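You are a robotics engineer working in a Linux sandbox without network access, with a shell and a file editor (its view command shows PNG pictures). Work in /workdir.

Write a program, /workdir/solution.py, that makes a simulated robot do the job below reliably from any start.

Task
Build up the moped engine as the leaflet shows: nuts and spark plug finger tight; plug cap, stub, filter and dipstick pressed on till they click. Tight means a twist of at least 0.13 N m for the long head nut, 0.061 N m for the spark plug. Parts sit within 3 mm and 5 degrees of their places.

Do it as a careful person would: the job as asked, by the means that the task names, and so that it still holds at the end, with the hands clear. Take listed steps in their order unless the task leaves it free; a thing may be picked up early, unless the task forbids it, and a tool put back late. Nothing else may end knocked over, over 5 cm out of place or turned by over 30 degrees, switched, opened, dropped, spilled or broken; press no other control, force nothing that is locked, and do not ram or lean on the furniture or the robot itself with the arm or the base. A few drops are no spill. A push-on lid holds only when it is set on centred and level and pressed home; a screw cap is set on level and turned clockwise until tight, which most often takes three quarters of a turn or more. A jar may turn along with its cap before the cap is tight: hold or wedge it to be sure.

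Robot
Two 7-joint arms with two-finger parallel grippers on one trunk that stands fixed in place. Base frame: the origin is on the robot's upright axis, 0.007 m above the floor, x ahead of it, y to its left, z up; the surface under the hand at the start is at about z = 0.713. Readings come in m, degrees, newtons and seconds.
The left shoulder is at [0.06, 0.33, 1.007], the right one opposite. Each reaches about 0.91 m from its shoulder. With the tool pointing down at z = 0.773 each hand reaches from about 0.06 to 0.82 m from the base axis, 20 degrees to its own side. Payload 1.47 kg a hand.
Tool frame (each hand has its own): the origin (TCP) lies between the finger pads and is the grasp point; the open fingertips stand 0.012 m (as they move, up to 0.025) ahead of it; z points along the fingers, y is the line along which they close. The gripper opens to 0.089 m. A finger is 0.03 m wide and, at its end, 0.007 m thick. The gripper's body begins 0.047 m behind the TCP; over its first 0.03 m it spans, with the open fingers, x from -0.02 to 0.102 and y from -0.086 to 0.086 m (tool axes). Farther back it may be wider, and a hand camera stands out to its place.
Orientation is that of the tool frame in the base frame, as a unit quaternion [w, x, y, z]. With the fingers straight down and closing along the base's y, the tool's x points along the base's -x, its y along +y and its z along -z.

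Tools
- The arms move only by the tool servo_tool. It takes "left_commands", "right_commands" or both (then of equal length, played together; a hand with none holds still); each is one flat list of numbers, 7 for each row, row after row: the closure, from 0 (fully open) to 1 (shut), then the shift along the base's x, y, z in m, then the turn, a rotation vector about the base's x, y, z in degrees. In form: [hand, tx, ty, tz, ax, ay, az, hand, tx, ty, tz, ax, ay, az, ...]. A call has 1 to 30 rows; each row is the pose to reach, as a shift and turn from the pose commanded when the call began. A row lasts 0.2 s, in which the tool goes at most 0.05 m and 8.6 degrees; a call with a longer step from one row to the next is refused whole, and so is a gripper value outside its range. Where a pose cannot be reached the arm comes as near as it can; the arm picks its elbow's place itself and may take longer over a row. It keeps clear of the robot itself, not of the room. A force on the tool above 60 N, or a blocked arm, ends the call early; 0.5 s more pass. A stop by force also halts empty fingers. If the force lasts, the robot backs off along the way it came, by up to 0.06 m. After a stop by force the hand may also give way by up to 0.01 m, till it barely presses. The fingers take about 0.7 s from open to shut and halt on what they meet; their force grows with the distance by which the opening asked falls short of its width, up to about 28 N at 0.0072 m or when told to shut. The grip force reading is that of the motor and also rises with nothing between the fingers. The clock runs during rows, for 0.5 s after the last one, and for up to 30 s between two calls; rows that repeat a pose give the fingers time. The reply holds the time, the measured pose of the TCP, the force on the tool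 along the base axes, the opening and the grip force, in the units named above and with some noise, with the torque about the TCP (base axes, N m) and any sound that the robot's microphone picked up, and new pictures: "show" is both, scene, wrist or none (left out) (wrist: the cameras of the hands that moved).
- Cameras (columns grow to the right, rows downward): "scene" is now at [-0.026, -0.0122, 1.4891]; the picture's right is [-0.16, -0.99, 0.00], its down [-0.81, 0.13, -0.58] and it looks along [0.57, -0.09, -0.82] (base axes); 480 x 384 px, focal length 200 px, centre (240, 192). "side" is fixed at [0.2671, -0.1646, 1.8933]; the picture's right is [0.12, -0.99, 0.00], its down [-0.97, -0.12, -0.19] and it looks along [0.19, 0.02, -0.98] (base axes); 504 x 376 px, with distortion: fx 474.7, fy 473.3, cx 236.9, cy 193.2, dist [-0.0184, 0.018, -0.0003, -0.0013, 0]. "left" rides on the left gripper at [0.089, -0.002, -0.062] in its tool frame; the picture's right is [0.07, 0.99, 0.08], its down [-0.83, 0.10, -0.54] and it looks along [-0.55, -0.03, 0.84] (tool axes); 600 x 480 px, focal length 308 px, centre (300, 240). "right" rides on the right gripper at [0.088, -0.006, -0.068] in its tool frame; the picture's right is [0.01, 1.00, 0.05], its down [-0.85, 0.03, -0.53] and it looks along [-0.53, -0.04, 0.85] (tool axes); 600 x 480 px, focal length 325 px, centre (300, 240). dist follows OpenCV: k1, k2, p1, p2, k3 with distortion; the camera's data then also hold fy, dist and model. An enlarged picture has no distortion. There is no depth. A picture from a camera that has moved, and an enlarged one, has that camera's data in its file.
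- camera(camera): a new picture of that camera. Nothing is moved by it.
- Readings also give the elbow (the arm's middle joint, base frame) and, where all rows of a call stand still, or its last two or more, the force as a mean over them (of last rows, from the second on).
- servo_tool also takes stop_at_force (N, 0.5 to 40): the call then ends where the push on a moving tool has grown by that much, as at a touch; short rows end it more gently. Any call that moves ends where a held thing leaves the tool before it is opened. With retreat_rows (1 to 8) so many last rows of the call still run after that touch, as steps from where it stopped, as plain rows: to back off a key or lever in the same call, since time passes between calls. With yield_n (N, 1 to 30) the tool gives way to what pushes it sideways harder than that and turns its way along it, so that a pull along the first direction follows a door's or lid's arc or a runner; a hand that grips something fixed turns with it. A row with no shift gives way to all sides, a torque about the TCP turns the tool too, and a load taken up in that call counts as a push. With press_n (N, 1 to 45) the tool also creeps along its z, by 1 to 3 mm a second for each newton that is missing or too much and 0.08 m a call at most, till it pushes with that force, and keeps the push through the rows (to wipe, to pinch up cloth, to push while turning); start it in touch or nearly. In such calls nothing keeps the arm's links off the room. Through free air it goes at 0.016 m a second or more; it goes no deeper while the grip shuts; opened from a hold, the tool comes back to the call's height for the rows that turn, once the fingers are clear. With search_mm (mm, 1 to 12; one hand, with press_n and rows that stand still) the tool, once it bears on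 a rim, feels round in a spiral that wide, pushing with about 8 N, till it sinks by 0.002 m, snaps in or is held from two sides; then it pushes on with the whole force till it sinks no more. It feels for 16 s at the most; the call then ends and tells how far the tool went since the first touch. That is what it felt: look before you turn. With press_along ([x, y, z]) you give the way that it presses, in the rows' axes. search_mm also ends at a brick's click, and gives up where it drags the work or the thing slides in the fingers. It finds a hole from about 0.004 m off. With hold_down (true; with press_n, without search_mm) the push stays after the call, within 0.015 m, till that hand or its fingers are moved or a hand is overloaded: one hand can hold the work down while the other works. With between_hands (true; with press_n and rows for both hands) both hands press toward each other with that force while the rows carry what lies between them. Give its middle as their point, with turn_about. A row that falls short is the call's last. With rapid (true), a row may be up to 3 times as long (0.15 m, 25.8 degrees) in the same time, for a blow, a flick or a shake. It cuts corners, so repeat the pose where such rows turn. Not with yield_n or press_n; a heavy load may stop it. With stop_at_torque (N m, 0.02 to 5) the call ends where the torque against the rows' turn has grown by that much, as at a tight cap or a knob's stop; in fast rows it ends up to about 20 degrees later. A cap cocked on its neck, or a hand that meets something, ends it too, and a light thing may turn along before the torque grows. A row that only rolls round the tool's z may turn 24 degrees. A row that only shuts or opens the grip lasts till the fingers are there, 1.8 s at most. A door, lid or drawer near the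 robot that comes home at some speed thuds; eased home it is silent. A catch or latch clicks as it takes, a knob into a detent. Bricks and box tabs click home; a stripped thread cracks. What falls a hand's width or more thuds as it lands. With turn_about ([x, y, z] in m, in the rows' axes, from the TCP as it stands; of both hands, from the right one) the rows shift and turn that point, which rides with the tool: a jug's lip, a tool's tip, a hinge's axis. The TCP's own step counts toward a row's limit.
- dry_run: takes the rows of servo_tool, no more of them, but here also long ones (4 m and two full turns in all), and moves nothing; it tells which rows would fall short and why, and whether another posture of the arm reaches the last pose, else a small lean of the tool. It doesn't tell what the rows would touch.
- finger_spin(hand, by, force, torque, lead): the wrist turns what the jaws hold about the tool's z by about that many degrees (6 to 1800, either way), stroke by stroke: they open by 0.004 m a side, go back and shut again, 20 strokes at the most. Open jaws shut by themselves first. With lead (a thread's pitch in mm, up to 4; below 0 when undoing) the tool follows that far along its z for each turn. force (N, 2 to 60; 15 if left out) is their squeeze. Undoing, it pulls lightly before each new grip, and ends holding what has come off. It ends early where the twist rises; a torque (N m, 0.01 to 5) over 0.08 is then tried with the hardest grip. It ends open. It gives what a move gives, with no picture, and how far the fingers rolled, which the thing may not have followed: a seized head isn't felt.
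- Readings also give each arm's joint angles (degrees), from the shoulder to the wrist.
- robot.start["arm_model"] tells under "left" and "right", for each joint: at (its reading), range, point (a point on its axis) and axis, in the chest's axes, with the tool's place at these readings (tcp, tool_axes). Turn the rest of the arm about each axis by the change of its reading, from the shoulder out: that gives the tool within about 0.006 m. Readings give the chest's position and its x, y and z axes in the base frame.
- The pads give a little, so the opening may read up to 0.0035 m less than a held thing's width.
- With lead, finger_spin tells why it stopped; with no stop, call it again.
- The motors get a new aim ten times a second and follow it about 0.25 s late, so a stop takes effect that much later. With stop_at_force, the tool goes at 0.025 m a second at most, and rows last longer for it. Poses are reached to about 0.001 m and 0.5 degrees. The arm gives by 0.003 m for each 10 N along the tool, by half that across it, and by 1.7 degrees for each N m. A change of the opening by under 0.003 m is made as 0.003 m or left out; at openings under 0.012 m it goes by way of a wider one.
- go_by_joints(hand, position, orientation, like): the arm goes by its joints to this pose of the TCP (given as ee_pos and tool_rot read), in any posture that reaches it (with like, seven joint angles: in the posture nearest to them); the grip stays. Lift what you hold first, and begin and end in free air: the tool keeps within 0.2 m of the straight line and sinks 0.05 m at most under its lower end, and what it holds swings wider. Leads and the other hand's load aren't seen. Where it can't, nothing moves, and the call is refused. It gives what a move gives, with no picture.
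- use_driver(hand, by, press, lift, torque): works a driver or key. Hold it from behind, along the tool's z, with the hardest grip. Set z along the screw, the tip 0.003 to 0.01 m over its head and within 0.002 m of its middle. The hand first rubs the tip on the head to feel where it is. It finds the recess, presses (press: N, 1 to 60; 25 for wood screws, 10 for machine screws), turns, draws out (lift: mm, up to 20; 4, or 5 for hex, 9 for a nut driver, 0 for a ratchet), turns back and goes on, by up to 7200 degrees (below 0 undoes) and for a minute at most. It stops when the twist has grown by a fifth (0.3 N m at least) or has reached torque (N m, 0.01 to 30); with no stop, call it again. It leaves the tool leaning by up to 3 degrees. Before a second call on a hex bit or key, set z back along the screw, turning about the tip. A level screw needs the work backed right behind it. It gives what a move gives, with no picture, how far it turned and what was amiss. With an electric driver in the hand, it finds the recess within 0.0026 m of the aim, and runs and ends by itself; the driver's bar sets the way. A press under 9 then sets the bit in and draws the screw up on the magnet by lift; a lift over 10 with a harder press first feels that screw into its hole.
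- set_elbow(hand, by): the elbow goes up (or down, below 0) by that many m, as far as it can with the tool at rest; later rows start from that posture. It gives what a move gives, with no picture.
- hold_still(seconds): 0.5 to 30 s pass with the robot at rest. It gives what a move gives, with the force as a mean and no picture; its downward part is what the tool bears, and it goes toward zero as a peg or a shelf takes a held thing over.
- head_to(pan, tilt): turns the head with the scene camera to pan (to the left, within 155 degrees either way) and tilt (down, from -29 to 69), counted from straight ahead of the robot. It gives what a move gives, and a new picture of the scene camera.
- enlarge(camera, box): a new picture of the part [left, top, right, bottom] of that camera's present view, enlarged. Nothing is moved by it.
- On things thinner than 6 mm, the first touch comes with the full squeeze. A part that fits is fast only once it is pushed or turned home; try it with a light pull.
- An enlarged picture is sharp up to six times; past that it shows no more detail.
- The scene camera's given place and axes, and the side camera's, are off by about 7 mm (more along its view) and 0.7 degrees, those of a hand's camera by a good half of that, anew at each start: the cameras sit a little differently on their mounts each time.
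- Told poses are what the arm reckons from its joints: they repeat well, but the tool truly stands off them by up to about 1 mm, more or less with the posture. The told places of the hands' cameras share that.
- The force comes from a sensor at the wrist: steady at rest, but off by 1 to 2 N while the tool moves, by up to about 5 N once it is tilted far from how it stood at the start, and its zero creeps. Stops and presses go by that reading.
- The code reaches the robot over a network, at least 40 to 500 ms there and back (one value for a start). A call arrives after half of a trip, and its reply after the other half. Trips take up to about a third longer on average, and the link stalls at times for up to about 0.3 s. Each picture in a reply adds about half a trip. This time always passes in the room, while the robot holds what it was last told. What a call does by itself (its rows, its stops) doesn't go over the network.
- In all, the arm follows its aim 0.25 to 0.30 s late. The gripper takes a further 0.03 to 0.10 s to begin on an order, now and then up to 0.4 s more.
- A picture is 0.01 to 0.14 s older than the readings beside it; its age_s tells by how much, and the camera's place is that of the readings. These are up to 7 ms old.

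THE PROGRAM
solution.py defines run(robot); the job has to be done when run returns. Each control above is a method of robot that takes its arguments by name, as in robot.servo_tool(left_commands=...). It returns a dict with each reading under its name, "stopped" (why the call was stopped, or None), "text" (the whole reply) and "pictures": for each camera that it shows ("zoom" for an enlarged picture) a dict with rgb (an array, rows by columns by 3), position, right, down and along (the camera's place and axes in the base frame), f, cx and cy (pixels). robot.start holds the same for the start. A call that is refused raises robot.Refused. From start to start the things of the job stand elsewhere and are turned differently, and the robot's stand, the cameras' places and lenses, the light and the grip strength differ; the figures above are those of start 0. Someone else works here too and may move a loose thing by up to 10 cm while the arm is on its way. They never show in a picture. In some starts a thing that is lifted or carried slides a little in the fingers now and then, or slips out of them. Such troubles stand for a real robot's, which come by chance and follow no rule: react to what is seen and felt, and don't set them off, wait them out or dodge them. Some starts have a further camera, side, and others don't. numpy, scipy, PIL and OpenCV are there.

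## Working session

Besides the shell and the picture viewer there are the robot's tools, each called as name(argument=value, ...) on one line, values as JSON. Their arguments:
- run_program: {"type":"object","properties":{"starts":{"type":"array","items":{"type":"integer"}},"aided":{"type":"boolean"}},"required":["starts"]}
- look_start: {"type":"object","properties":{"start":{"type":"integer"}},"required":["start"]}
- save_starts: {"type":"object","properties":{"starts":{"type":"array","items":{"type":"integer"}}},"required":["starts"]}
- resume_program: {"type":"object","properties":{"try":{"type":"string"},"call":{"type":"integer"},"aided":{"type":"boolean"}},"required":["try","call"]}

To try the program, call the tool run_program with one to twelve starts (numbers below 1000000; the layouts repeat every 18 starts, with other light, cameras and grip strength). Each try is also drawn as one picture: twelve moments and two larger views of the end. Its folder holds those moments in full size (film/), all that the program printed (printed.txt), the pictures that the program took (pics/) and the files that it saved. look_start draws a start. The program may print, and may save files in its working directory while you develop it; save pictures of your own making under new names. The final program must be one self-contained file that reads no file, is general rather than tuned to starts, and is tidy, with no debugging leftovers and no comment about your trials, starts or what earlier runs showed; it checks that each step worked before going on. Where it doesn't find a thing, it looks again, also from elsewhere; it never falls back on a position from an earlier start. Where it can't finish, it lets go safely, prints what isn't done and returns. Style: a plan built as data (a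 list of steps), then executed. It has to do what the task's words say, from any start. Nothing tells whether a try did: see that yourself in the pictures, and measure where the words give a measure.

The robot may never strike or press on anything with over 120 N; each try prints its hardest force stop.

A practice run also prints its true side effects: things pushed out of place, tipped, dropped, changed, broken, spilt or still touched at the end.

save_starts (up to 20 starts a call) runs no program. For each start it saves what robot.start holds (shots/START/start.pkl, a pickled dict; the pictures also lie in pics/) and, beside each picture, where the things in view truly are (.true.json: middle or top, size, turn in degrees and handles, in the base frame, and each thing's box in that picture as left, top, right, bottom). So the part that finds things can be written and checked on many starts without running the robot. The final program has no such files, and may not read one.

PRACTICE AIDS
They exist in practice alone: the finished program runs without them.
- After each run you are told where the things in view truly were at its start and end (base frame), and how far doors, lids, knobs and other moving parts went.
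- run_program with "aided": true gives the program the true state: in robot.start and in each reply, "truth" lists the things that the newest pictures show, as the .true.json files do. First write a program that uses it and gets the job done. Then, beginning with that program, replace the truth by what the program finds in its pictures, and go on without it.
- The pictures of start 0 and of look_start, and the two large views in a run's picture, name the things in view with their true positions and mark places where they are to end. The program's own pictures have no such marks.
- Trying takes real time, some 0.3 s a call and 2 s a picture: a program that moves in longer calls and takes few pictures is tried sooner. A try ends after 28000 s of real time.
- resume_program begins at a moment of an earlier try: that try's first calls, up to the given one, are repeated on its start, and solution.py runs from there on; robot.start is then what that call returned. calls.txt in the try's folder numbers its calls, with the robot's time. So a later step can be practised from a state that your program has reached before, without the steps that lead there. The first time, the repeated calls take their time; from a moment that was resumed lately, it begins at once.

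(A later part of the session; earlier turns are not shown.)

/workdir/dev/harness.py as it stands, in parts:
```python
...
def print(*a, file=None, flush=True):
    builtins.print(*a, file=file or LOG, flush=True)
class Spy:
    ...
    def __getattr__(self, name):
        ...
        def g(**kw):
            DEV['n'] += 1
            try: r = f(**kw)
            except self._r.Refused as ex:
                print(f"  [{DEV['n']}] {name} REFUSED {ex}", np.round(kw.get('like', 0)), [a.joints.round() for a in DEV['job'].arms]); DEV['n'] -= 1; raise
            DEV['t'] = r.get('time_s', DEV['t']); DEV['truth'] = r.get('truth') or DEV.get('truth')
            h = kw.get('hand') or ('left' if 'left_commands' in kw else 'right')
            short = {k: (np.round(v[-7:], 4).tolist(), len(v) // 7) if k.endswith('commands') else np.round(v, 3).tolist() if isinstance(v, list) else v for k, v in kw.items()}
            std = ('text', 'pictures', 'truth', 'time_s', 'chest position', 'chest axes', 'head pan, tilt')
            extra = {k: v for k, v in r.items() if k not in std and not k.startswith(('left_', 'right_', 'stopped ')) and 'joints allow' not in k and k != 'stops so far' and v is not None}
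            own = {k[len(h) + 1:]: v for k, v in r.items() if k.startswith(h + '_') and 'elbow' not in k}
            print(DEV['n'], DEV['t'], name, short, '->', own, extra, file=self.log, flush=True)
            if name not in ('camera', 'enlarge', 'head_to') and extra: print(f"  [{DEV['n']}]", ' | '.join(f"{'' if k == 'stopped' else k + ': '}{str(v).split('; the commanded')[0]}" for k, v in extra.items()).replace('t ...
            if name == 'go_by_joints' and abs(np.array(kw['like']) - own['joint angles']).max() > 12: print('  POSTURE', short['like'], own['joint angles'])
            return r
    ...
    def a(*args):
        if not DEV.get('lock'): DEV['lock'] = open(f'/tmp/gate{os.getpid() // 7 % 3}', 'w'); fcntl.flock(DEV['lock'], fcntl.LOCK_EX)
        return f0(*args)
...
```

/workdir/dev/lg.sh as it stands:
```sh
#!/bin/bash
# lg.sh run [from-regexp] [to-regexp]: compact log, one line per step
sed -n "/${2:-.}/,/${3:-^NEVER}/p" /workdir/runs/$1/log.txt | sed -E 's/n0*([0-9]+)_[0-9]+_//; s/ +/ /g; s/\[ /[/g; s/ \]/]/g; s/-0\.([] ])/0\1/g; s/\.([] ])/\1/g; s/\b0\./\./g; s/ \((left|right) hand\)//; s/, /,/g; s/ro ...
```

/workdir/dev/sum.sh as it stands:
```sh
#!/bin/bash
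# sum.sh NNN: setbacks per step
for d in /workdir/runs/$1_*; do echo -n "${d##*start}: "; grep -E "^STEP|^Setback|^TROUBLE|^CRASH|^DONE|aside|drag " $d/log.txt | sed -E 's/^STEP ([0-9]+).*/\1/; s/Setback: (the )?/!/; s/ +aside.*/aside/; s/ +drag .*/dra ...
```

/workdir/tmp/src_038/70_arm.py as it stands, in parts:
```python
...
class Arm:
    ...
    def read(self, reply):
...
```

run_program(starts=[92,96,97,98,101,103,104,105,106], aided=true)

```text
start 92: the program ran to its end; ended at 2018 s after 703 calls; force stops 0; side effects: none; picture: runs/038_start92/film.png
truly, at the start (base frame, m): base gasket middle [0.346, 0.353, 0.741], turned 95.0 degrees; finned cylinder barrel middle [0.322, 0.095, 0.758], turned 178.0 degrees; copper head gasket middle [0.321, 0.256, 0.741], turned 69.0 degrees; cylinder head middle [0.532, 0.339, 0.741], turned 13.0 degrees; thick washer middle [0.304, -0.113, 0.743], turned 89.0 degrees; thick washer middle [0.297, -0.159, 0.743], turned 83.0 degrees; thick washer middle [0.291, -0.204, 0.743], turned 65.0 degrees; thick washer middle [0.284, -0.251, 0.743], turned 107.0 degrees; long head nut middle [0.297, 0.005, 0.731], turned 103.0 degrees; long head nut middle [0.586, -0.325, 0.731], turned -122.0 degrees; long head nut middle [0.509, -0.122, 0.731], turned 58.0 degrees; long head nut middle [0.302, -0.347, 0.731], turned 58.0 degrees; spark plug middle [0.238, -0.11, 0.733], turned -16.0 degrees; spark plug cap middle [0.591, -0.071, 0.735], turned -176.0 degrees; intake stub middle [0.612, -0.26, 0.739], turned -129.0 degrees; air filter middle [0.637, 0.09, 0.748], turned -55.0 degrees
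truly, at the end (base frame, m): base gasket middle [0.484, 0.117, 0.826], turned -96.0 degrees; finned cylinder barrel middle [0.483, 0.118, 0.86], turned -96.0 degrees; copper head gasket middle [0.482, 0.118, 0.895], turned 84.0 degrees; cylinder head middle [0.483, 0.118, 0.911], turned -96.0 degrees; thick washer middle [0.464, 0.144, 0.92], turned 125.0 degrees; thick washer middle [0.503, 0.092, 0.92], turned 77.0 degrees; thick washer middle [0.508, 0.139, 0.92], turned 114.0 degrees; thick washer middle [0.459, 0.096, 0.92], turned 162.0 degrees; long head nut middle [0.508, 0.14, 0.935], turned -13.0 degrees; long head nut middle [0.503, 0.091, 0.935], turned -51.0 degrees; long head nut middle [0.463, 0.144, 0.935], turned -14.0 degrees; long head nut middle [0.458, 0.096, 0.935], turned 0.0 degrees; spark plug middle [0.483, 0.118, 0.939], turned 28.0 degrees; spark plug cap middle [0.483, 0.118, 0.976], turned -96.0 degrees; intake stub middle [0.474, 0.031, 0.82], turned -150.0 degrees; air filter middle [0.474, 0.031, 0.849], turned -177.0 degrees

start 96: the program ran to its end; ended at 1898 s after 647 calls; force stops 0; side effects: none; picture: runs/038_start96/film.png
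truly, at the start (base frame, m): base gasket middle [0.409, 0.309, 0.73], turned -71.0 degrees; finned cylinder barrel middle [0.361, 0.17, 0.748], turned 145.0 degrees; copper head gasket middle [0.386, 0.417, 0.73], turned 114.0 degrees; cylinder head middle [0.547, 0.326, 0.73], turned -109.0 degrees; thick washer middle [0.341, -0.02, 0.732], turned 70.0 degrees; thick washer middle [0.333, -0.065, 0.732], turned -117.0 degrees; thick washer middle [0.32, -0.11, 0.732], turned 63.0 degrees; thick washer middle [0.31, -0.157, 0.732], turned -105.0 degrees; long head nut middle [0.408, -0.158, 0.721], turned -26.0 degrees; long head nut middle [0.399, 0.016, 0.721], turned -127.0 degrees; long head nut middle [0.604, 0.037, 0.721], turned 3.0 degrees; long head nut middle [0.586, -0.059, 0.721], turned -63.0 degrees; spark plug middle [0.649, 0.122, 0.722], turned 84.0 degrees; spark plug cap middle [0.566, -0.351, 0.724], turned 99.0 degrees; intake stub middle [0.345, 0.055, 0.729], turned -118.0 degrees; air filter middle [0.674, -0.23, 0.737], turned -112.0 degrees
truly, at the end (base frame, m): base gasket middle [0.503, 0.127, 0.817], turned -92.0 degrees; finned cylinder barrel middle [0.503, 0.127, 0.852], turned 88.0 degrees; copper head gasket middle [0.503, 0.127, 0.886], turned 88.0 degrees; cylinder head middle [0.504, 0.127, 0.903], turned -91.0 degrees; thick washer middle [0.482, 0.153, 0.912], turned 128.0 degrees; thick washer middle [0.525, 0.103, 0.912], turned -58.0 degrees; thick washer middle [0.526, 0.152, 0.912], turned 135.0 degrees; thick washer middle [0.479, 0.104, 0.912], turned -111.0 degrees; long head nut middle [0.48, 0.104, 0.927], turned -28.0 degrees; long head nut middle [0.525, 0.103, 0.927], turned 98.0 degrees; long head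 nut middle [0.481, 0.153, 0.927], turned 19.0 degrees; long head nut middle [0.526, 0.152, 0.927], turned -62.0 degrees; spark plug middle [0.504, 0.127, 0.931], turned 179.0 degrees; spark plug cap middle [0.504, 0.127, 0.969], turned -75.0 degrees; intake stub middle [0.5, 0.04, 0.811], turned -165.0 degrees; air filter middle [0.5, 0.04, 0.84], turned -83.0 degrees

start 97: the program ran to its end; ended at 1949 s after 673 calls; force stops 0; side effects: none; picture: runs/038_start97/film.png
truly, at the start (base frame, m): base gasket middle [0.468, 0.23, 0.745], turned -87.0 degrees; finned cylinder barrel middle [0.69, 0.031, 0.763], turned -176.0 degrees; copper head gasket middle [0.475, 0.121, 0.745], turned -87.0 degrees; cylinder head middle [0.697, 0.196, 0.745], turned -115.0 degrees; thick washer middle [0.457, -0.168, 0.747], turned -90.0 degrees; thick washer middle [0.456, -0.215, 0.747], turned -90.0 degrees; thick washer middle [0.456, -0.263, 0.747], turned -90.0 degrees; thick washer middle [0.456, -0.31, 0.747], turned -90.0 degrees; long head nut middle [0.741, -0.345, 0.735], turned -143.0 degrees; long head nut middle [0.444, -0.103, 0.735], turned 160.0 degrees; long head nut middle [0.398, -0.072, 0.735], turned 152.0 degrees; long head nut middle [0.495, -0.109, 0.735], turned -60.0 degrees; spark plug middle [0.643, -0.275, 0.737], turned -51.0 degrees; spark plug cap middle [0.483, -0.001, 0.739], turned 43.0 degrees; intake stub middle [0.432, -0.532, 0.744], turned -79.0 degrees; air filter middle [0.584, -0.527, 0.752], turned -124.0 degrees
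truly, at the end (base frame, m): base gasket middle [0.576, -0.027, 0.832], turned -89.0 degrees; finned cylinder barrel middle [0.575, -0.027, 0.867], turned 91.0 degrees; copper head gasket middle [0.575, -0.027, 0.902], turned -89.0 degrees; cylinder head middle [0.575, -0.026, 0.919], turned 92.0 degrees; thick washer middle [0.599, -0.049, 0.927], turned -126.0 degrees; thick washer middle [0.598, -0.001, 0.927], turned -123.0 degrees; thick washer middle [0.553, -0.051, 0.927], turned -96.0 degrees; long head nut middle [0.598, -0.001, 0.943], turned 166.0 degrees; long head nut middle [0.552, -0.002, 0.943], turned 97.0 degrees; long head nut middle [0.599, -0.05, 0.943], turned 41.0 degrees; long head nut middle [0.554, -0.051, 0.943], turned -176.0 degrees; spark plug middle [0.575, -0.026, 0.947], turned 121.0 degrees; spark plug cap middle [0.575, -0.026, 0.985], turned 104.0 degrees; intake stub middle [0.578, -0.114, 0.826], turned 168.0 degrees; air filter middle [0.578, -0.114, 0.856], turned -143.0 degrees; oil dipstick middle [0.579, -0.17, 0.816], turned -81.0 degrees

start 98: the program ran to its end; ended at 2006 s after 688 calls; force stops 0; side effects: none; picture: runs/038_start98/film.png
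truly, at the start (base frame, m): base gasket middle [0.41, 0.363, 0.739], turned -96.0 degrees; finned cylinder barrel middle [0.523, 0.327, 0.756], turned 93.0 degrees; copper head gasket middle [0.414, 0.248, 0.739], turned 87.0 degrees; cylinder head middle [0.689, 0.413, 0.739], turned -91.0 degrees; thick washer middle [0.455, -0.105, 0.741], turned -122.0 degrees; thick washer middle [0.433, -0.148, 0.741], turned -111.0 degrees; thick washer middle [0.411, -0.188, 0.741], turned -119.0 degrees; thick washer middle [0.39, -0.231, 0.741], turned -129.0 degrees; long head nut middle [0.594, -0.147, 0.729], turned 135.0 degrees; long head nut middle [0.614, -0.208, 0.729], turned -72.0 degrees; long head nut middle [0.403, -0.031, 0.729], turned 80.0 degrees; long head nut middle [0.355, -0.168, 0.729], turned -156.0 degrees; spark plug middle [0.339, 0.188, 0.731], turned 35.0 degrees; spark plug cap middle [0.647, 0.034, 0.733], turned -31.0 degrees; intake stub middle [0.345, 0.048, 0.737], turned 53.0 degrees; air filter middle [0.605, -0.068, 0.746], turned -120.0 degrees
truly, at the end (base frame, m): base gasket middle [0.538, 0.13, 0.826], turned -88.0 degrees; finned cylinder barrel middle [0.538, 0.13, 0.86], turned 92.0 degrees; copper head gasket middle [0.538, 0.13, 0.895], turned 92.0 degrees; cylinder head middle [0.538, 0.13, 0.912], turned -87.0 degrees; thick washer middle [0.514, 0.154, 0.92], turned -22.0 degrees; thick washer middle [0.561, 0.106, 0.92], turned -138.0 degrees; thick washer middle [0.559, 0.155, 0.92], turned -87.0 degrees; thick washer middle [0.515, 0.105, 0.92], turned -82.0 degrees; long head nut middle [0.515, 0.105, 0.936], turned 69.0 degrees; long head nut middle [0.559, 0.155, 0.936], turned 85.0 degrees; long head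 nut middle [0.561, 0.106, 0.936], turned 54.0 degrees; long head nut middle [0.514, 0.154, 0.936], turned 95.0 degrees; spark plug middle [0.538, 0.13, 0.94], turned 72.0 degrees; spark plug cap middle [0.538, 0.13, 0.978], turned 79.0 degrees; intake stub middle [0.54, 0.042, 0.819], turned -67.0 degrees; air filter middle [0.54, 0.042, 0.849], turned -102.0 degrees

start 101: the program ran to its end; ended at 1930 s after 682 calls; force stops 0; side effects: none; picture: runs/038_start101/film.png
truly, at the start (base frame, m): base gasket middle [0.315, 0.262, 0.736], turned -76.0 degrees; finned cylinder barrel middle [0.44, 0.23, 0.75], turned 5.0 degrees; copper head gasket middle [0.34, 0.163, 0.736], turned -76.0 degrees; cylinder head middle [0.63, 0.399, 0.734], turned 56.0 degrees; thick washer middle [0.349, -0.221, 0.736], turned -93.0 degrees; thick washer middle [0.347, -0.265, 0.736], turned -93.0 degrees; thick washer middle [0.345, -0.309, 0.736], turned -93.0 degrees; thick washer middle [0.343, -0.353, 0.736], turned -93.0 degrees; long head nut middle [0.548, -0.328, 0.725], turned 106.0 degrees; long head nut middle [0.467, -0.342, 0.725], turned -52.0 degrees; long head nut middle [0.394, 0.039, 0.725], turned 100.0 degrees; long head nut middle [0.403, -0.03, 0.725], turned -63.0 degrees; spark plug middle [0.42, -0.21, 0.727], turned -120.0 degrees; spark plug cap middle [0.406, -0.105, 0.728], turned -125.0 degrees; intake stub middle [0.575, -0.415, 0.732], turned 88.0 degrees; air filter middle [0.649, -0.038, 0.741], turned -31.0 degrees
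truly, at the end (base frame, m): base gasket middle [0.502, 0.067, 0.815], turned -85.0 degrees; finned cylinder barrel middle [0.503, 0.066, 0.847], turned 95.0 degrees; copper head gasket middle [0.502, 0.066, 0.879], turned -85.0 degrees; cylinder head middle [0.503, 0.066, 0.895], turned 95.0 degrees; thick washer middle [0.478, 0.086, 0.903], turned -48.0 degrees; thick washer middle [0.526, 0.045, 0.903], turned -45.0 degrees; thick washer middle [0.52, 0.091, 0.903], turned -47.0 degrees; thick washer middle [0.483, 0.041, 0.903], turned 84.0 degrees; long head nut middle [0.479, 0.087, 0.917], turned 36.0 degrees; long head nut middle [0.521, 0.091, 0.917], turned 20.0 degrees; long head nut middle [0.525, 0.045, 0.917], turned -167.0 degrees; long head nut middle [0.483, 0.041, 0.917], turned 51.0 degrees; spark plug middle [0.503, 0.066, 0.921], turned 139.0 degrees; spark plug cap middle [0.503, 0.066, 0.956], turned 77.0 degrees; intake stub middle [0.51, -0.016, 0.809], turned 106.0 degrees; air filter middle [0.51, -0.016, 0.836], turned 141.0 degrees

start 103: the program ran to its end; ended at 2525 s after 889 calls; force stops 0; side effects: none; picture: runs/038_start103/film.png
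truly, at the start (base frame, m): base gasket middle [0.372, 0.223, 0.734], turned 50.0 degrees; finned cylinder barrel middle [0.678, 0.012, 0.75], turned -70.0 degrees; copper head gasket middle [0.362, 0.117, 0.734], turned 79.0 degrees; cylinder head middle [0.563, 0.297, 0.733], turned -51.0 degrees; thick washer middle [0.428, -0.157, 0.735], turned -114.0 degrees; thick washer middle [0.43, -0.2, 0.735], turned 87.0 degrees; thick washer middle [0.434, -0.245, 0.735], turned 113.0 degrees; thick washer middle [0.435, -0.291, 0.735], turned 89.0 degrees; long head nut middle [0.533, 0.157, 0.724], turned 10.0 degrees; long head nut middle [0.372, 0.003, 0.724], turned -59.0 degrees; long head nut middle [0.58, -0.123, 0.724], turned -127.0 degrees; long head nut middle [0.495, -0.163, 0.724], turned 138.0 degrees; spark plug middle [0.704, -0.1, 0.726], turned -67.0 degrees; spark plug cap middle [0.428, -0.027, 0.728], turned 131.0 degrees; intake stub middle [0.615, -0.414, 0.732], turned -46.0 degrees; air filter middle [0.526, -0.45, 0.74], turned -2.0 degrees
truly, at the end (base frame, m): base gasket middle [0.552, 0.059, 0.815], turned 96.0 degrees; finned cylinder barrel middle [0.551, 0.058, 0.847], turned -84.0 degrees; copper head gasket middle [0.551, 0.058, 0.88], turned 95.0 degrees; cylinder head middle [0.552, 0.058, 0.896], turned -85.0 degrees; thick washer middle [0.532, 0.033, 0.904], turned -61.0 degrees; thick washer middle [0.569, 0.083, 0.904], turned 89.0 degrees; thick washer middle [0.574, 0.038, 0.904], turned 58.0 degrees; thick washer middle [0.527, 0.079, 0.904], turned 22.0 degrees; long head nut middle [0.57, 0.084, 0.918], turned -79.0 degrees; long head nut middle [0.532, 0.034, 0.918], turned 141.0 degrees; long head nut middle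 [0.528, 0.08, 0.918], turned 95.0 degrees; long head nut middle [0.574, 0.038, 0.918], turned -33.0 degrees; spark plug middle [0.552, 0.058, 0.922], turned 86.0 degrees; spark plug cap middle [0.552, 0.058, 0.958], turned -175.0 degrees; intake stub middle [0.559, -0.024, 0.809], turned -60.0 degrees; air filter middle [0.559, -0.024, 0.836], turned -21.0 degrees

start 104: the program ran to its end; ended at 2059 s after 687 calls; force stops 0; side effects: none; picture: runs/038_start104/film.png
truly, at the start (base frame, m): base gasket middle [0.443, 0.157, 0.728], turned 63.0 degrees; finned cylinder barrel middle [0.384, 0.432, 0.744], turned -21.0 degrees; copper head gasket middle [0.467, 0.254, 0.728], turned 80.0 degrees; cylinder head middle [0.545, 0.335, 0.727], turned -7.0 degrees; thick washer middle [0.402, -0.2, 0.729], turned 96.0 degrees; thick washer middle [0.393, -0.245, 0.729], turned 67.0 degrees; thick washer middle [0.382, -0.289, 0.729], turned -121.0 degrees; thick washer middle [0.373, -0.336, 0.729], turned 94.0 degrees; long head nut middle [0.47, -0.285, 0.718], turned 136.0 degrees; long head nut middle [0.434, -0.323, 0.718], turned 175.0 degrees; long head nut middle [0.395, -0.067, 0.718], turned 17.0 degrees; long head nut middle [0.461, -0.209, 0.718], turned -136.0 degrees; spark plug middle [0.741, -0.413, 0.72], turned 104.0 degrees; spark plug cap middle [0.56, -0.371, 0.721], turned -83.0 degrees; intake stub middle [0.615, -0.088, 0.731], turned -172.0 degrees; air filter middle [0.452, -0.417, 0.734], turned -77.0 degrees
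truly, at the end (base frame, m): base gasket middle [0.546, 0.049, 0.813], turned 93.0 degrees; finned cylinder barrel middle [0.545, 0.049, 0.847], turned 93.0 degrees; copper head gasket middle [0.546, 0.049, 0.881], turned 93.0 degrees; cylinder head middle [0.546, 0.048, 0.898], turned 93.0 degrees; thick washer middle [0.521, 0.071, 0.906], turned -5.0 degrees; thick washer middle [0.569, 0.025, 0.906], turned -41.0 degrees; thick washer middle [0.566, 0.074, 0.906], turned 131.0 degrees; thick washer middle [0.524, 0.023, 0.906], turned 18.0 degrees; long head nut middle [0.525, 0.023, 0.921], turned 29.0 degrees; long head nut middle [0.569, 0.026, 0.921], turned 84.0 degrees; long head nut middle [0.522, 0.071, 0.921], turned 138.0 degrees; long head nut middle [0.566, 0.074, 0.921], turned 24.0 degrees; spark plug middle [0.546, 0.048, 0.925], turned -106.0 degrees; spark plug cap middle [0.546, 0.048, 0.962], turned -86.0 degrees; intake stub middle [0.551, -0.038, 0.806], turned 98.0 degrees; air filter middle [0.551, -0.038, 0.835], turned -113.0 degrees

start 105: the program ran to its end; ended at 1743 s after 606 calls; force stops 0; side effects: none; picture: runs/038_start105/film.png
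truly, at the start (base frame, m): base gasket middle [0.356, 0.233, 0.729], turned 102.0 degrees; finned cylinder barrel middle [0.486, 0.143, 0.747], turned 137.0 degrees; copper head gasket middle [0.368, 0.143, 0.729], turned -89.0 degrees; cylinder head middle [0.61, 0.269, 0.729], turned 134.0 degrees; thick washer middle [0.373, -0.265, 0.731], turned 85.0 degrees; thick washer middle [0.359, -0.31, 0.731], turned 54.0 degrees; thick washer middle [0.348, -0.356, 0.731], turned 85.0 degrees; thick washer middle [0.334, -0.4, 0.731], turned -93.0 degrees; long head nut middle [0.634, -0.353, 0.72], turned 88.0 degrees; long head nut middle [0.348, -0.077, 0.72], turned 10.0 degrees; long head nut middle [0.343, -0.143, 0.72], turned 92.0 degrees; long head nut middle [0.282, -0.354, 0.72], turned 36.0 degrees; spark plug middle [0.254, -0.454, 0.721], turned 46.0 degrees; spark plug cap middle [0.586, -0.248, 0.723], turned -98.0 degrees; intake stub middle [0.562, -0.522, 0.728], turned 51.0 degrees; air filter middle [0.659, -0.105, 0.736], turned -117.0 degrees
truly, at the end (base frame, m): base gasket middle [0.499, -0.033, 0.815], turned 87.0 degrees; finned cylinder barrel middle [0.499, -0.033, 0.85], turned -93.0 degrees; copper head gasket middle [0.499, -0.033, 0.884], turned -93.0 degrees; cylinder head middle [0.499, -0.033, 0.901], turned -93.0 degrees; long head nut middle [0.478, -0.007, 0.924], turned -52.0 degrees; long head nut middle [0.523, -0.009, 0.924], turned 30.0 degrees; long head nut middle [0.52, -0.058, 0.924], turned -127.0 degrees; spark plug middle [0.499, -0.033, 0.928], turned 47.0 degrees; spark plug cap middle [0.499, -0.033, 0.966], turned 162.0 degrees; intake stub middle [0.493, -0.119, 0.809], turned -102.0 degrees; air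 filter middle [0.493, -0.119, 0.838], turned 73.0 degrees; oil dipstick middle [0.49, -0.174, 0.799], turned -33.0 degrees; washer peg board middle [0.353, -0.333, 0.724], turned -106.0 degrees

start 106: the program ran to its end; ended at 2089 s after 766 calls; force stops 0; side effects: none; picture: runs/038_start106/film.png
truly, at the start (base frame, m): base gasket middle [0.395, -0.255, 0.744], turned -107.0 degrees; finned cylinder barrel middle [0.362, 0.023, 0.759], turned 54.0 degrees; copper head gasket middle [0.379, -0.369, 0.744], turned 72.0 degrees; cylinder head middle [0.602, 0.297, 0.743], turned -138.0 degrees; thick washer middle [0.436, 0.299, 0.745], turned -54.0 degrees; thick washer middle [0.455, 0.261, 0.745], turned 106.0 degrees; thick washer middle [0.474, 0.22, 0.745], turned 97.0 degrees; thick washer middle [0.491, 0.183, 0.745], turned 98.0 degrees; long head nut middle [0.409, -0.091, 0.735], turned 17.0 degrees; long head nut middle [0.407, -0.163, 0.735], turned -9.0 degrees; long head nut middle [0.337, -0.17, 0.735], turned 46.0 degrees; long head nut middle [0.581, -0.255, 0.735], turned -159.0 degrees; spark plug middle [0.631, -0.285, 0.736], turned -166.0 degrees; spark plug cap middle [0.654, -0.113, 0.738], turned 109.0 degrees; intake stub middle [0.459, -0.533, 0.742], turned 83.0 degrees; air filter middle [0.623, -0.002, 0.75], turned -136.0 degrees
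truly, at the end (base frame, m): base gasket middle [0.521, -0.001, 0.822], turned -85.0 degrees; finned cylinder barrel middle [0.521, -0.001, 0.854], turned 95.0 degrees; copper head gasket middle [0.521, 0.0, 0.885], turned -85.0 degrees; cylinder head middle [0.52, 0.0, 0.9], turned 96.0 degrees; thick washer middle [0.539, 0.024, 0.908], turned -166.0 degrees; thick washer middle [0.543, -0.021, 0.908], turned 131.0 degrees; thick washer middle [0.498, 0.019, 0.908], turned 123.0 degrees; long head nut middle [0.498, 0.02, 0.922], turned -118.0 degrees; long head nut middle [0.502, -0.025, 0.922], turned -145.0 degrees; long head nut middle [0.542, -0.021, 0.922], turned 148.0 degrees; long head nut middle [0.538, 0.023, 0.922], turned 110.0 degrees; spark plug middle [0.52, 0.0, 0.926], turned -5.0 degrees; spark plug cap middle [0.52, 0.0, 0.96], turned 73.0 degrees; intake stub middle [0.527, -0.08, 0.816], turned -57.0 degrees; air filter middle [0.527, -0.08, 0.843], turned -132.0 degrees; oil dipstick middle [0.532, -0.13, 0.807], turned -64.0 degrees
```

```bash
cd /workdir; dev/sum.sh 038; for d in runs/038_*; do echo -n "${d##*start}: snaps $(grep -c snap $d/log.txt) tight $(grep -c TIGHT $d/log.txt) pulled $(grep -c pulled $d/log.txt); "; done
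```

```text
101: 9 aside !fingers did not get the head nut. 13 aside 15 aside 16 DONE 674 1930.0 
103: 3 !fingers did not get the cylinder head. 8 aside !head nut slipped out. 9 aside !head nut is not home. 10 aside !head nut slipped out. !head nut is not home. 11 !head nut slipped out. aside 12 aside 16 DONE 888 2524.6 
104: 3 !cylinder head has been moved. 8 aside 9 aside 10 aside 12 aside 16 DONE 687 2058.6 
105: 8 aside 16 DONE 601 1743.2 
106: 8 aside !head nut slipped out. 12 aside 13 aside 14 !intake stub slipped out. aside 15 aside 16 DONE 763 2089.4 
92: 8 aside 11 !fingers did not get the head nut. 12 aside 13 aside 15 aside 16 DONE 701 2017.5 
96: 7 !washer slipped out. 8 aside !head nut has been moved. aside 12 aside 16 DONE 647 1897.9 
97: 11 aside 13 aside 15 aside 16 DONE 672 1948.5 
98: 3 !cylinder head has been moved. 9 aside 11 aside 12 aside 13 aside 16 DONE 688 2006.1 
101: snaps 4 tight 5 pulled 0; 103: snaps 4 tight 7 pulled 0; 104: snaps 4 tight 5 pulled 0; 105: snaps 4 tight 5 pulled 0; 106: snaps 4 tight 5 pulled 0; 92: snaps 4 tight 5 pulled 0; 96: snaps 4 tight 5 pulled 0; 97: snaps 4 tight 5 pulled 0; 98: snaps 4 tight 5 pulled 0; 
```

View /workdir/runs/038_start103/film.png

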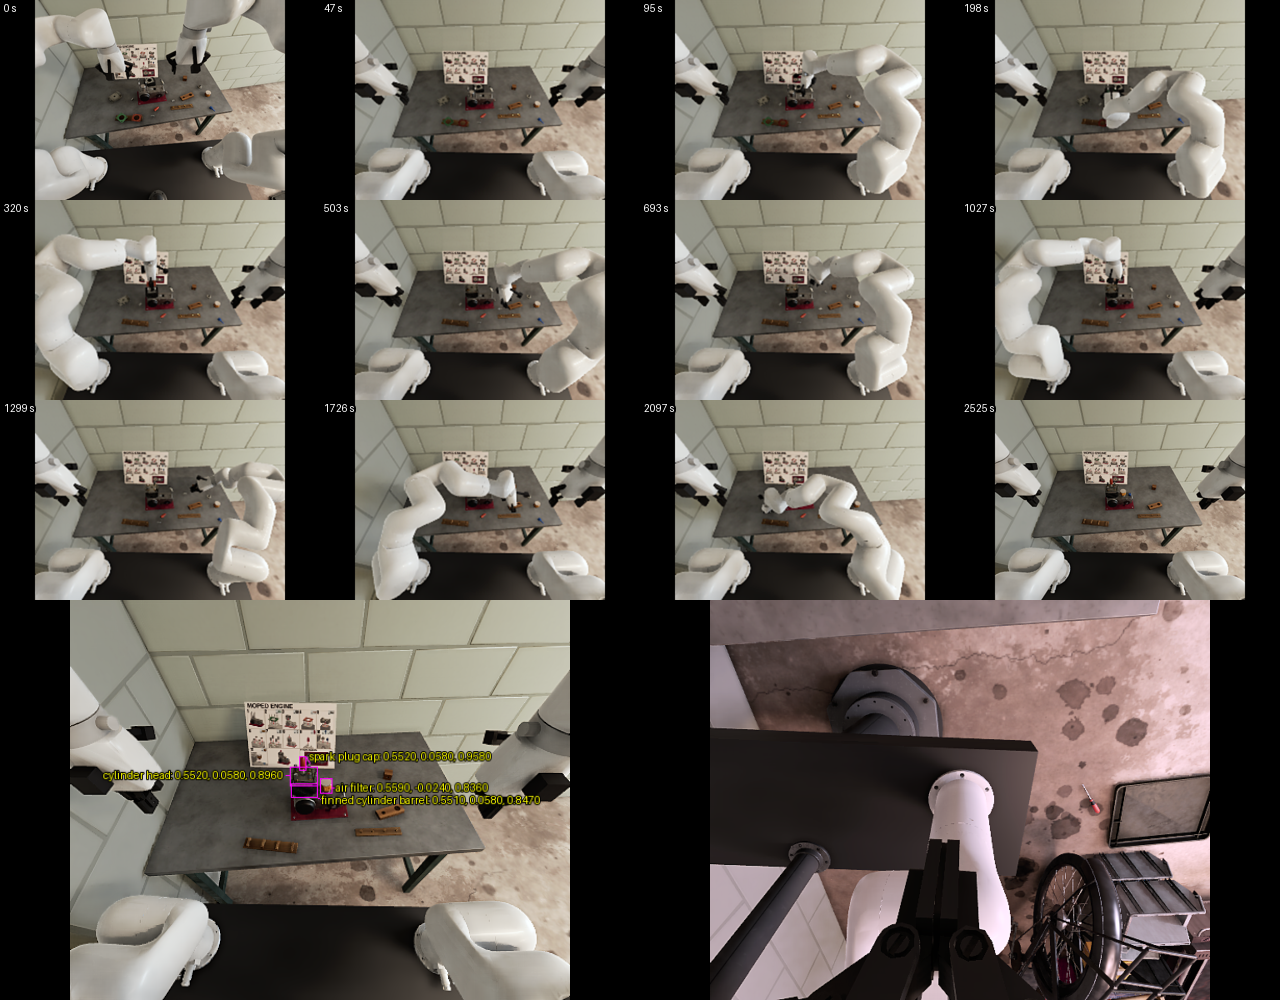

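```bash
cd /workdir && dev/lg.sh 038_start103 "STEP 9" "STEP 11" | sed 's/.*\(low .*\)/\1/' | cut -c1-900;  dev/lg.sh 038_start103 "STEP 3" "STEP 4" | cut -c1-400; dev/lg.sh 038_start101 "STEP 9" "STEP 10" | cut -c1-700;  dev/lg.sh 038_start92 "STEP 11" "STEP 12" | cut -c1-500; ls pics | head -30
```

```text
low .5 felt [-.1 .4 11.4];grip .55 [.1 -.2 -.2] [.7 .4 1];[421] SANK | went: [-.0003,-.0001,-.0017];searched [-1.1 0 3.9];engine .51 [1.9 -.2 -.5];after .57 [-.2 1.2 6.1] .1;[430] 1100.0;[431] TIGHT | 817.0;spun [-2.1 .5 -6];engine .59 [2.4 -1.7 -.9];after .54 [-.3 -.1 2.8] .5;!head nut is not home.;engine .50 [1.8 .1 -.6];after .57 [-.1 1.2 1.2] .3;[440] TIGHT | 328.0;spun [-1.9 0 -1.5];engine .59 [1.4 .9 0];after .57 [-1.1 .8 -.2] .3;
low .5 felt [.8 -.1 12.3];grip .60 [.6 .1 -.3] [-.2 .3 -.7];[525] SANK | went: [-.0021,.0017,-.0026];searched [.8 1.6 3.5];engine .52 [1.9 -1.9 -.8];after .63 [-1.2 -.1 7.3] .5;[534] 1000.0;[535] TIGHT | 932.0;spun [-2.1 2 -6.5];engine .59 [2.5 -1.6 -.9];after .54 [-.4 -.2 2.9] .6;!head nut is not home.;engine .48 [1.9 .2 -.7];after .58 [-.2 1.2 1.3] .7;[544] 761.0;[545] TIGHT | 222.0;spun [-3.1 -.9 -3.4];engine .57 [0 -2.7 -1];after .72 [-.9 .7 1.2] .5;
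STEP 11 head nut call 548 t 1642.0 real 1971;

STEP 3 cylinder head call 150 t 347.9 real 405;locate .87 [-1 .4 0];plan ((.06),'left',0,0);hover .79;[159] F;!fingers did not get the cylinder head.;locate .02 [0 8.5 0];again .03 [-10.5 -15.5 9.1];lies 2.1 8.0;leads [((.6),([.634,.29 ,.719])),((.09),([.542,.163,.719])),((.09),([.436,.007,.719]))];locate .88 [-1 .4 0];again .85 [-1 .2 .7];lies .4 .4;plan ((.11),'left',0,0);hover .80;gripped 60.1 
STEP 4 washer call 214 t 459.0 real 527;

STEP 9 head nut call 314 t 741.4 real 809;locate .80 [1 -2.8 0];plan ((3.65),'right',10,100);aside 90 0 .24 left 20;hover .87;[324] F;gripped 1.6 [-.2 -.3 -.7];!fingers did not get the head nut.;locate .01 [5 -.1 0];again .01 [9.5 -7.1 -.5];lies 87.8 -1.0;leads [((.47),([.325,.067,.726])),((.26),([.41 ,-.032,.726])),((.22),([.434,-.202,.731]))];locate .77 [2.1 -.3 0];again .77 [2 -.4 .7];lies 90.0 .7;plan ((1.02),'left',54,36);hover .81;[360] F;gripped 15.1 [-.7 -.1 -1];[365] go_by_joints REFUSED;[366] go_by_joints REFUSED;grip .78 [.8 .2 -.5] [-.1 .6 .2];engine .51 [1 .7 -.7];[373] F;low 1.0 felt [0 .6 12.4];grip .76 [.1 .1 -.1] [.1 .4 .2];[375] SANK | went: [-.0003,.0012,-.0065];searched [
STEP 10 head nut call 388 t 999.2 real 1039;

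STEP 11 head nut call 403 t 1215.7 real 1196;locate .80 [-.6 -.7 0];plan ((1.24),'right',54,36);hover .81;[414] F;gripped 3.6 [.1 .6 -.8];!fingers did not get the head nut.;locate .02 [6.2 -5.1 0];again .01 [-12.2 3.7 6.5];lies 1.3 -.4;leads [((.53),([.323,-.389,.732])),((.25),([.239,-.12 ,.732])),((.23),([.549,-.02 ,.732]))];locate .83 [.2 -1.1 0];again .79 [.3 -1 -.3];lies 90.3 -.4;plan ((.93),'right',54,36);hover .87;[445] F;gripped 15.0 [0 .4 -.5];grip .65 [.2 .5 .7] [.2 .8 -.2];engine .58 [
STEP 12 spark plug call 469 t 1467.2 real 1442;
```

```bash
cd /workdir && cat > tmp/r8.py <<'E'
import pickle,glob,sys,numpy as np
for f in sorted(glob.glob(f'/workdir/runs/{sys.argv[1]}/n*after.pkl')):
    d=pickle.load(open(f,'rb'))
    if d['kind'] in('head nut','spark plug'): print(f.split('/')[-1][:5],[(t['centre'][:2],t['foot_top_z'],t['yaw']) for t in d['truth'] if t['name']=='long head nut' and t['centre'][2]>.85 and np.linalg.norm(t['centre'][:2]-d['pose'][:2,3])<.01],d['pose'][:3,3].round(4))
E
python tmp/r8.py 038_start103; grep finger_spin runs/038_start103/spy.txt | sed -E "s/'tool_rot': \[[^]]*\], //; s/['{}]//g; s/finger_spin.*->//; s/joint angles: \[[^]]*, /j7 /; s/the twist at the wrist rose to the torque asked for/TIGHT/" | cut -c1-260; sed -n 1,3p runs/038_start103/log.txt
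```

```text
n0373 [([0.528, 0.08], [0.911, 0.936], -146.0)] [0.5316 0.0797 0.9057]
n0380 [([0.528, 0.08], [0.906, 0.931], 94.0)] [0.5294 0.0773 0.9063]
n0427 [([0.574, 0.038], [0.911, 0.936], 80.0)] [0.5774 0.0374 0.9065]
n0434 [([0.574, 0.038], [0.906, 0.931], -31.0)] [0.5779 0.0359 0.9061]
n0437 [([0.574, 0.038], [0.906, 0.931], -31.0)] [0.5773 0.0377 0.9064]
n0443 [([0.574, 0.038], [0.906, 0.931], -33.0)] [0.5769 0.0384 0.907 ]
n0531 [([0.57, 0.084], [0.911, 0.936], 47.0)] [0.5734 0.0818 0.9062]
n0538 [([0.57, 0.084], [0.906, 0.931], -74.0)] [0.5739 0.0821 0.9062]
n0541 [([0.57, 0.084], [0.906, 0.931], -74.0)] [0.5734 0.0839 0.9064]
n0548 [([0.57, 0.084], [0.906, 0.931], -79.0)] [0.5714 0.081  0.906 ]
n0687 [([0.532, 0.034], [0.911, 0.936], -100.0)] [0.5348 0.0344 0.9068]
n0694 [([0.532, 0.034], [0.906, 0.931], 141.0)] [0.536  0.0333 0.9063]
n0751 [] [0.5534 0.0588 0.8914]
n0758 [] [0.5528 0.0562 0.8912]
376 794.7  ee_pos: [0.5287, 0.0799, 0.9449], wrist_force: [0.5, -0.3, -0.2], mean force: [0.34, -0.24, -0.1], torque: [0.05, 0.08, 0.0], finger_gap: 0.0224, grasp_force: 0.0, j7 -152.9] fingers rolled: 1060.0, strokes: 7
377 858.8  ee_pos: [0.5287, 0.0801, 0.9415], wrist_force: [0.3, -0.3, 0.5], mean force: [0.24, -0.41, 0.45], torque: [0.06, 0.05, -0.01], finger_gap: 0.0228, grasp_force: 0.1, j7 -83.4] stopped: TIGHT, fingers rolled: 849.0, strokes: 7
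430 1027.1  ee_pos: [0.575, 0.0373, 0.9443], wrist_force: [0.0, -0.2, 0.0], mean force: [0.06, -0.11, 0.17], torque: [0.03, 0.01, -0.01], finger_gap: 0.022, grasp_force: 0.0, j7 -154.6] fingers rolled: 1100.0, strokes: 7
431 1091.5  ee_pos: [0.5753, 0.0379, 0.9413], wrist_force: [-0.1, -0.4, 0.1], mean force: [-0.2, -0.4, 0.2], torque: [0.07, 0.0, -0.01], finger_gap: 0.02, grasp_force: 0.0, j7 -28.8] stopped: TIGHT, fingers rolled: 817.0, strokes: 7
440 1169.2  ee_pos: [0.5754, 0.0377, 0.9408], wrist_force: [-0.3, -0.4, 0.6], mean force: [-0.21, -0.26, 0.49], torque: [0.07, -0.03, -0.01], finger_gap: 0.0212, grasp_force: 0.1, j7 81.7] stopped: TIGHT, fingers rolled: 328.0, strokes: 10
534 1413.3  ee_pos: [0.5712, 0.0837, 0.9459], wrist_force: [-0.6, -0.7, 0.6], mean force: [-0.45, -0.55, 0.54], torque: [0.11, -0.07, -0.01], finger_gap: 0.022, grasp_force: 0.1, j7 -152.1] fingers rolled: 1000.0, strokes: 7
535 1494.0  ee_pos: [0.5713, 0.0838, 0.9416], wrist_force: [0.1, -0.9, 0.2], mean force: [0.05, -0.87, 0.35], torque: [0.15, 0.03, -0.01], finger_gap: 0.02, grasp_force: 0.1, j7 -27.7] stopped: TIGHT, fingers rolled: 932.0, strokes: 9
544 1571.1  ee_pos: [0.5703, 0.083, 0.94], wrist_force: [-0.2, -0.4, 0.6], mean force: [-0.38, 0.03, 0.74], torque: [0.07, -0.01, -0.01], finger_gap: 0.022, grasp_force: 0.1, j7 -175.3] fingers rolled: 761.0, strokes: 8
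545 1637.3  ee_pos: [0.5703, 0.083, 0.9389], wrist_force: [0.2, -0.6, 0.3], mean force: [0.25, -0.62, 0.23], torque: [0.1, 0.05, 0.0], finger_gap: 0.0204, grasp_force: 0.0, j7 -93.0] stopped: TIGHT, fingers rolled: 222.0, strokes: 10
690 1987.8  ee_pos: [0.5328, 0.0337, 0.9432], wrist_force: [0.1, -0.4, 0.2], mean force: [0.0, -0.4, 0.22], torque: [0.07, 0.03, 0.0], finger_gap: 0.02, grasp_force: 0.1, j7 -154.3] fingers rolled: 1130.0, strokes: 7
691 2051.2  ee_pos: [0.533, 0.0338, 0.9413], wrist_force: [0.0, -0.4, 0.5], mean force: [0.04, -0.36, 0.27], torque: [0.06, 0.03, -0.01], finger_gap: 0.02, grasp_force: 0.0, j7 23.8] stopped: TIGHT, fingers rolled: 747.0, strokes: 7
754 2222.0  ee_pos: [0.5533, 0.0578, 0.9575], wrist_force: [0.2, -0.6, 0.0], mean force: [0.24, -0.69, 0.11], torque: [0.09, 0.06, 0.0], finger_gap: 0.018, grasp_force: 0.1, j7 -149.6] fingers rolled: 1000.0, strokes: 7
755 2274.8  ee_pos: [0.5532, 0.058, 0.9556], wrist_force: [0.1, -0.1, -0.1], mean force: [0.15, -0.11, -0.03], torque: [0.02, 0.03, 0.0], finger_gap: 0.018, grasp_force: 0.1, j7 -78.7] stopped: TIGHT, fingers rolled: 520.0, strokes: 6
  [48] row 14 (right hand): F
  felt engine 1.8
  camera off -1.3
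```

```bash
cd /workdir && cat > tmp/r9.py <<'E'
import pickle,glob,sys,numpy as np,re
np.set_printoptions(suppress=True,precision=1,linewidth=200)
for r in sorted(glob.glob('/workdir/runs/03[58]*')):
    st=pickle.load(open(r+'/state_0.pkl','rb')); E=[];C=[];H=[]
    for f in sorted(glob.glob(r+'/n*after.pkl')):
        d=pickle.load(open(f,'rb'))
        if d['kind']=='head nut':
            for t in d['truth']:
                if t['name']=='long head nut' and t['centre'][2]>.85 and np.linalg.norm(t['centre'][:2]-d['pose'][:2,3])<.01: E.append((d['pose'][:2,3]-t['centre'][:2])*1e3); H.append((d['fit'][0][2,3]-t['foot_top_z'][0])*1e3)
            N=[t['centre'][:2]+t['foot_top_z'][:1] for t in d['truth'] if t['name']=='long head nut' and t['centre'][2]>.85]
            if len(N)==4: C=np.mean(N,0)
    if not E or not len(C): continue
    top=st['engine'][:3,3]+[0,0,195*st['size']]; L=open(r+'/log.txt').read()
    print(r[-3:],'survey',(top-C)*1e3,'sight mean',np.mean(E,0),'max',np.linalg.norm(E,axis=1).max().round(1),'dz',np.percentile(H,[0,50,100]),re.findall(r'(?:felt engine|camera off) (\S+)',L),[(a[1][:3,3]*1e3) for a in st['arms']].__str__().replace('array',''))
E
python tmp/r9.py; sed -n 100,175p src/30_views.py
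```

```text
t72 survey [-0.5  0.9  1.3] sight mean [0.6 2.1] max 3.5 dz [0.7 2.5 3.4] ['1.9', '-2.2', '-1.5'] [([-1.1,  1.2, -6.4]), ([-1.7, -0.6,  0.4])]
t73 survey [ 0.4 -0.4  0.9] sight mean [ 0.7 -0.4] max 1.4 dz [0.5 1.3 1.6] ['0.4', '-0.7', '-0.6'] [([ 0.4, -4.6, -4.6]), ([ 1.9, -5.5, -1.1])]
t75 survey [ 0.1 -0.8  1.6] sight mean [-0.1 -0.7] max 1.3 dz [1.  1.1 1.5] ['0.8', '-0.7', '-0.7'] [([-1.7, -2.9,  4.1]), ([-6.3,  2.7,  0.3])]
t76 survey [ 0.5 -0.7  0.8] sight mean [ 1.  -0.9] max 2.2 dz [0.7 1.4 2.1] ['1.0', '-1.5', '-0.8'] [([-2.2, -2. ,  7.7]), ([ 0.7, -3.5,  7.2])]
t77 survey [-0.6 -0.2  1. ] sight mean [-0.2 -1.1] max 1.6 dz [-0.4  1.   2.8] ['1.6', '-1.5', '-1.4'] [([ -0.9,  -1.3, -11.6]), ([-0.6, -4.3, -6.6])]
t81 survey [ 0.7 -1.2 -0.2] sight mean [ 0.9 -1.3] max 3.0 dz [-1.3  0.1  1.4] ['1.2', '-2.2', '0.5'] [([ 1.7, -6.1,  1.5]), ([ 3.3, -5. , -0.1])]
t82 survey [-0.2  1.   1.5] sight mean [ 0.2 -0.6] max 2.2 dz [-0.5  2.1  3.1] ['2.0', '-0.9', '-1.6'] [([-3.3, -0.8,  0. ]), ([-0.2,  1.4,  0. ])]
t89 survey [-0.   0.1  1.5] sight mean [0.2 0.9] max 1.7 dz [-0.9  0.1  1.2] ['1.9', '-1.5', '-1.3'] [([ 0.2,  0.6, -3.6]), ([ 2.3, -1.3,  1. ])]
101 survey [ 0.1 -0.2  1. ] sight mean [ 0.8 -0.5] max 2.3 dz [0.4 2.  2.9] ['2.5', '-2.3', '-3.1'] [([-4. , -0.6, -3.7]), ([ 0.7, -0.9,  2.6])]
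103 survey [ 1.3 -0.2  1. ] sight mean [ 3.1 -1.1] max 4.5 dz [0.8 1.7 3.1] ['1.8', '-1.3', '-1.9'] [([-0.2,  5. , -2.2]), ([-1.9, -1.1,  4.8])]
104 survey [-0.4  0.5 -0.1] sight mean [ 0.  -0.2] max 0.7 dz [0.1 0.8 1.1] ['1.3', '-0.2', '-1.2'] [([-3.3, -4.3,  5.1]), ([ 0.5, -6. ,  9.7])]
105 survey [-0.6 -0.9  0.7] sight mean [ 0.4 -0.8] max 2.1 dz [0.5 1.2 2.4] ['0.2', '-1.2', '1.0'] [([-0. , -0.7,  6.1]), ([ 4.3, -5.6, -4.7])]
106 survey [0.7 0.1 0.5] sight mean [1.3 0.3] max 3.2 dz [-1.9 -0.1  1.8] ['1.9', '-1.8', '-2.5'] [([-1.9, -0.6,  4.6]), ([ 0.1, -4.6,  5.1])]
t92 survey [ 0.1  0.4 -0.2] sight mean [ 0.8 -0.2] max 1.7 dz [-0.   0.8  1.6] ['0.5', '1.1', '-0.6'] [([-5. ,  4.1, -5.6]), ([-3.5, -1.3,  5.8])]
t96 survey [ 0.4 -0.6  0.9] sight mean [ 1.2 -1. ] max 1.9 dz [0.6 1.4 2. ] ['1.5', '-1.7', '-0.6'] [([ 2.1, -3.3, -5.3]), ([ -0.6,  -1.5, -11. ])]
t97 survey [-0.5 -0.   1.3] sight mean [-0.5 -0.2] max 1.3 dz [0.2 0.8 1.7] ['1.0', '-1.0', '-0.9'] [([-1.6, -4.5,  2.3]), ([-4.2,  0.8,  0.3])]
t98 survey [ 0.  -0.1  1.5] sight mean [ 0.5 -0.7] max 1.7 dz [-0.1  1.6  2.3] ['1.4', '-1.8', '-0.6'] [([-0.3, -5.2,  1.1]), ([-1.9, -1.7,  3.5])]
        return cv2.GaussianBlur(self.edges, (0, 0), 2 ** octaves)


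def track_features(views):
    """Spots that several views show: for each sighting its spot, its view and its ray in the camera."""
    sift = cv2.SIFT_create(1500, contrastThreshold=0.008, enable_precise_upscale=True)
    pixels, looks = [], []
    for view in views:
        keys, look = sift.detectAndCompute(cv2.cvtColor(view.rgb, cv2.COLOR_RGB2GRAY), None)
        at = np.array([k.pt for k in keys]) + 0.5
        clear = view.sees(view.eye + view.rays(at))
        pixels.append(at[clear])
        looks.append(np.sqrt(look[clear] / look[clear].sum(1, keepdims=True)))
    links = []
    for i, j in itertools.combinations(range(len(views)), 2):
        pairs = cv2.BFMatcher().knnMatch(looks[i], looks[j], k=2)
        a, b, doubt = np.array([(m.queryIdx, m.trainIdx, m.distance / (n.distance + 1e-9)) for m, n in pairs]).T
        a, b = a.astype(int), b.astype(int)
        ray_a, ray_b, base = views[i].rays(pixels[i][a]), views[j].rays(pixels[j][b]), views[j].eye - views[i].eye
        across = np.cross(ray_a, ray_b)
        depths = [np.sum(np.cross(base, r) * across, 1) / (np.sum(across ** 2, 1) + 1e-9) for r in (ray_b, ray_a)]
        good = (doubt < 0.82) & (abs(unit(across) @ base) < 0.03) & (np.min(depths, 0) > 0.15)
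        links += [(d, (i, m), (j, n)) for d, m, n in zip(doubt[good], a[good], b[good])]
    group = {}
    for _, a, b in sorted(links):
        one, other = group.get(a, (a,)), group.get(b, (b,))
        if not {v for v, _ in one} & {v for v, _ in other}:
            group.update(dict.fromkeys(one + other, one + other))
    rows = np.array([(spot, v, *(pixels[v][k] - views[v].centre) / views[v].f, 1)
                     for spot, sightings in enumerate(sorted(set(group.values()))) for v, k in sightings])
    return rows[:, 0].astype(int), rows[:, 1].astype(int), unit(rows[:, 2:])


def calibrate(views):
    """The correction to a hand camera's pose under which its views agree, and the spots that they show."""
    spot, index, ray = track_features(views)
    cameras = np.array([v.camera for v in views])
    spread = np.array([4 * MM, 4 * MM, 15 * MM, 0.01, 0.01, 0.01])

    def correction(x):
        return pose(Rotation.from_rotvec(x[3:]).as_matrix(), x[:3])

    def meet(x, use):
        at = (cameras @ correction(x))[index]
        sight = np.einsum("nij,nj->ni", at[:, :3, :3], ray)
        across = (np.eye(3) - sight[:, :, None] * sight[:, None]) * (use + 1e-6)[:, None, None]
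        firsts = np.flatnonzero(np.diff(spot, prepend=-1))
        spots = np.linalg.solve(np.add.reduceat(across, firsts) + 1e-15 * np.eye(3),
                                np.add.reduceat(across @ at[:, :3, 3:], firsts))[..., 0]
        return (unit(spots[spot] - at[:, :3, 3]) - sight) * views[0].f, spots

    def cost(x, use, soft):
        miss = meet(x, use)[0][use]
        return np.r_[(miss / np.sqrt(1 + np.sum(miss ** 2, 1, keepdims=True) / soft ** 2)).ravel(), 0.3 * x / spread]

    x = np.zeros(6)
    for soft in (8, 3, 1.2, 0.7):
        use = np.ones(len(spot), bool)
        for _ in range(4):
            miss = norm(meet(x, use)[0], axis=1) * use
            use &= (miss < 2 * soft) | (miss < ndimage.maximum(miss, spot, spot))
            use &= np.bincount(spot, use)[spot] > 1
        x = least_squares(cost, x, x_scale=spread, args=(use, soft), max_nfev=30).x
    miss, spots = meet(x, use)
    sound = np.bincount(spot, use & (norm(miss, axis=1) < 0.7)) > 1
    if sound.sum() < 60:
        raise Trouble("the hand camera's pictures do not agree")
    return correction(x), spots[sound]
```

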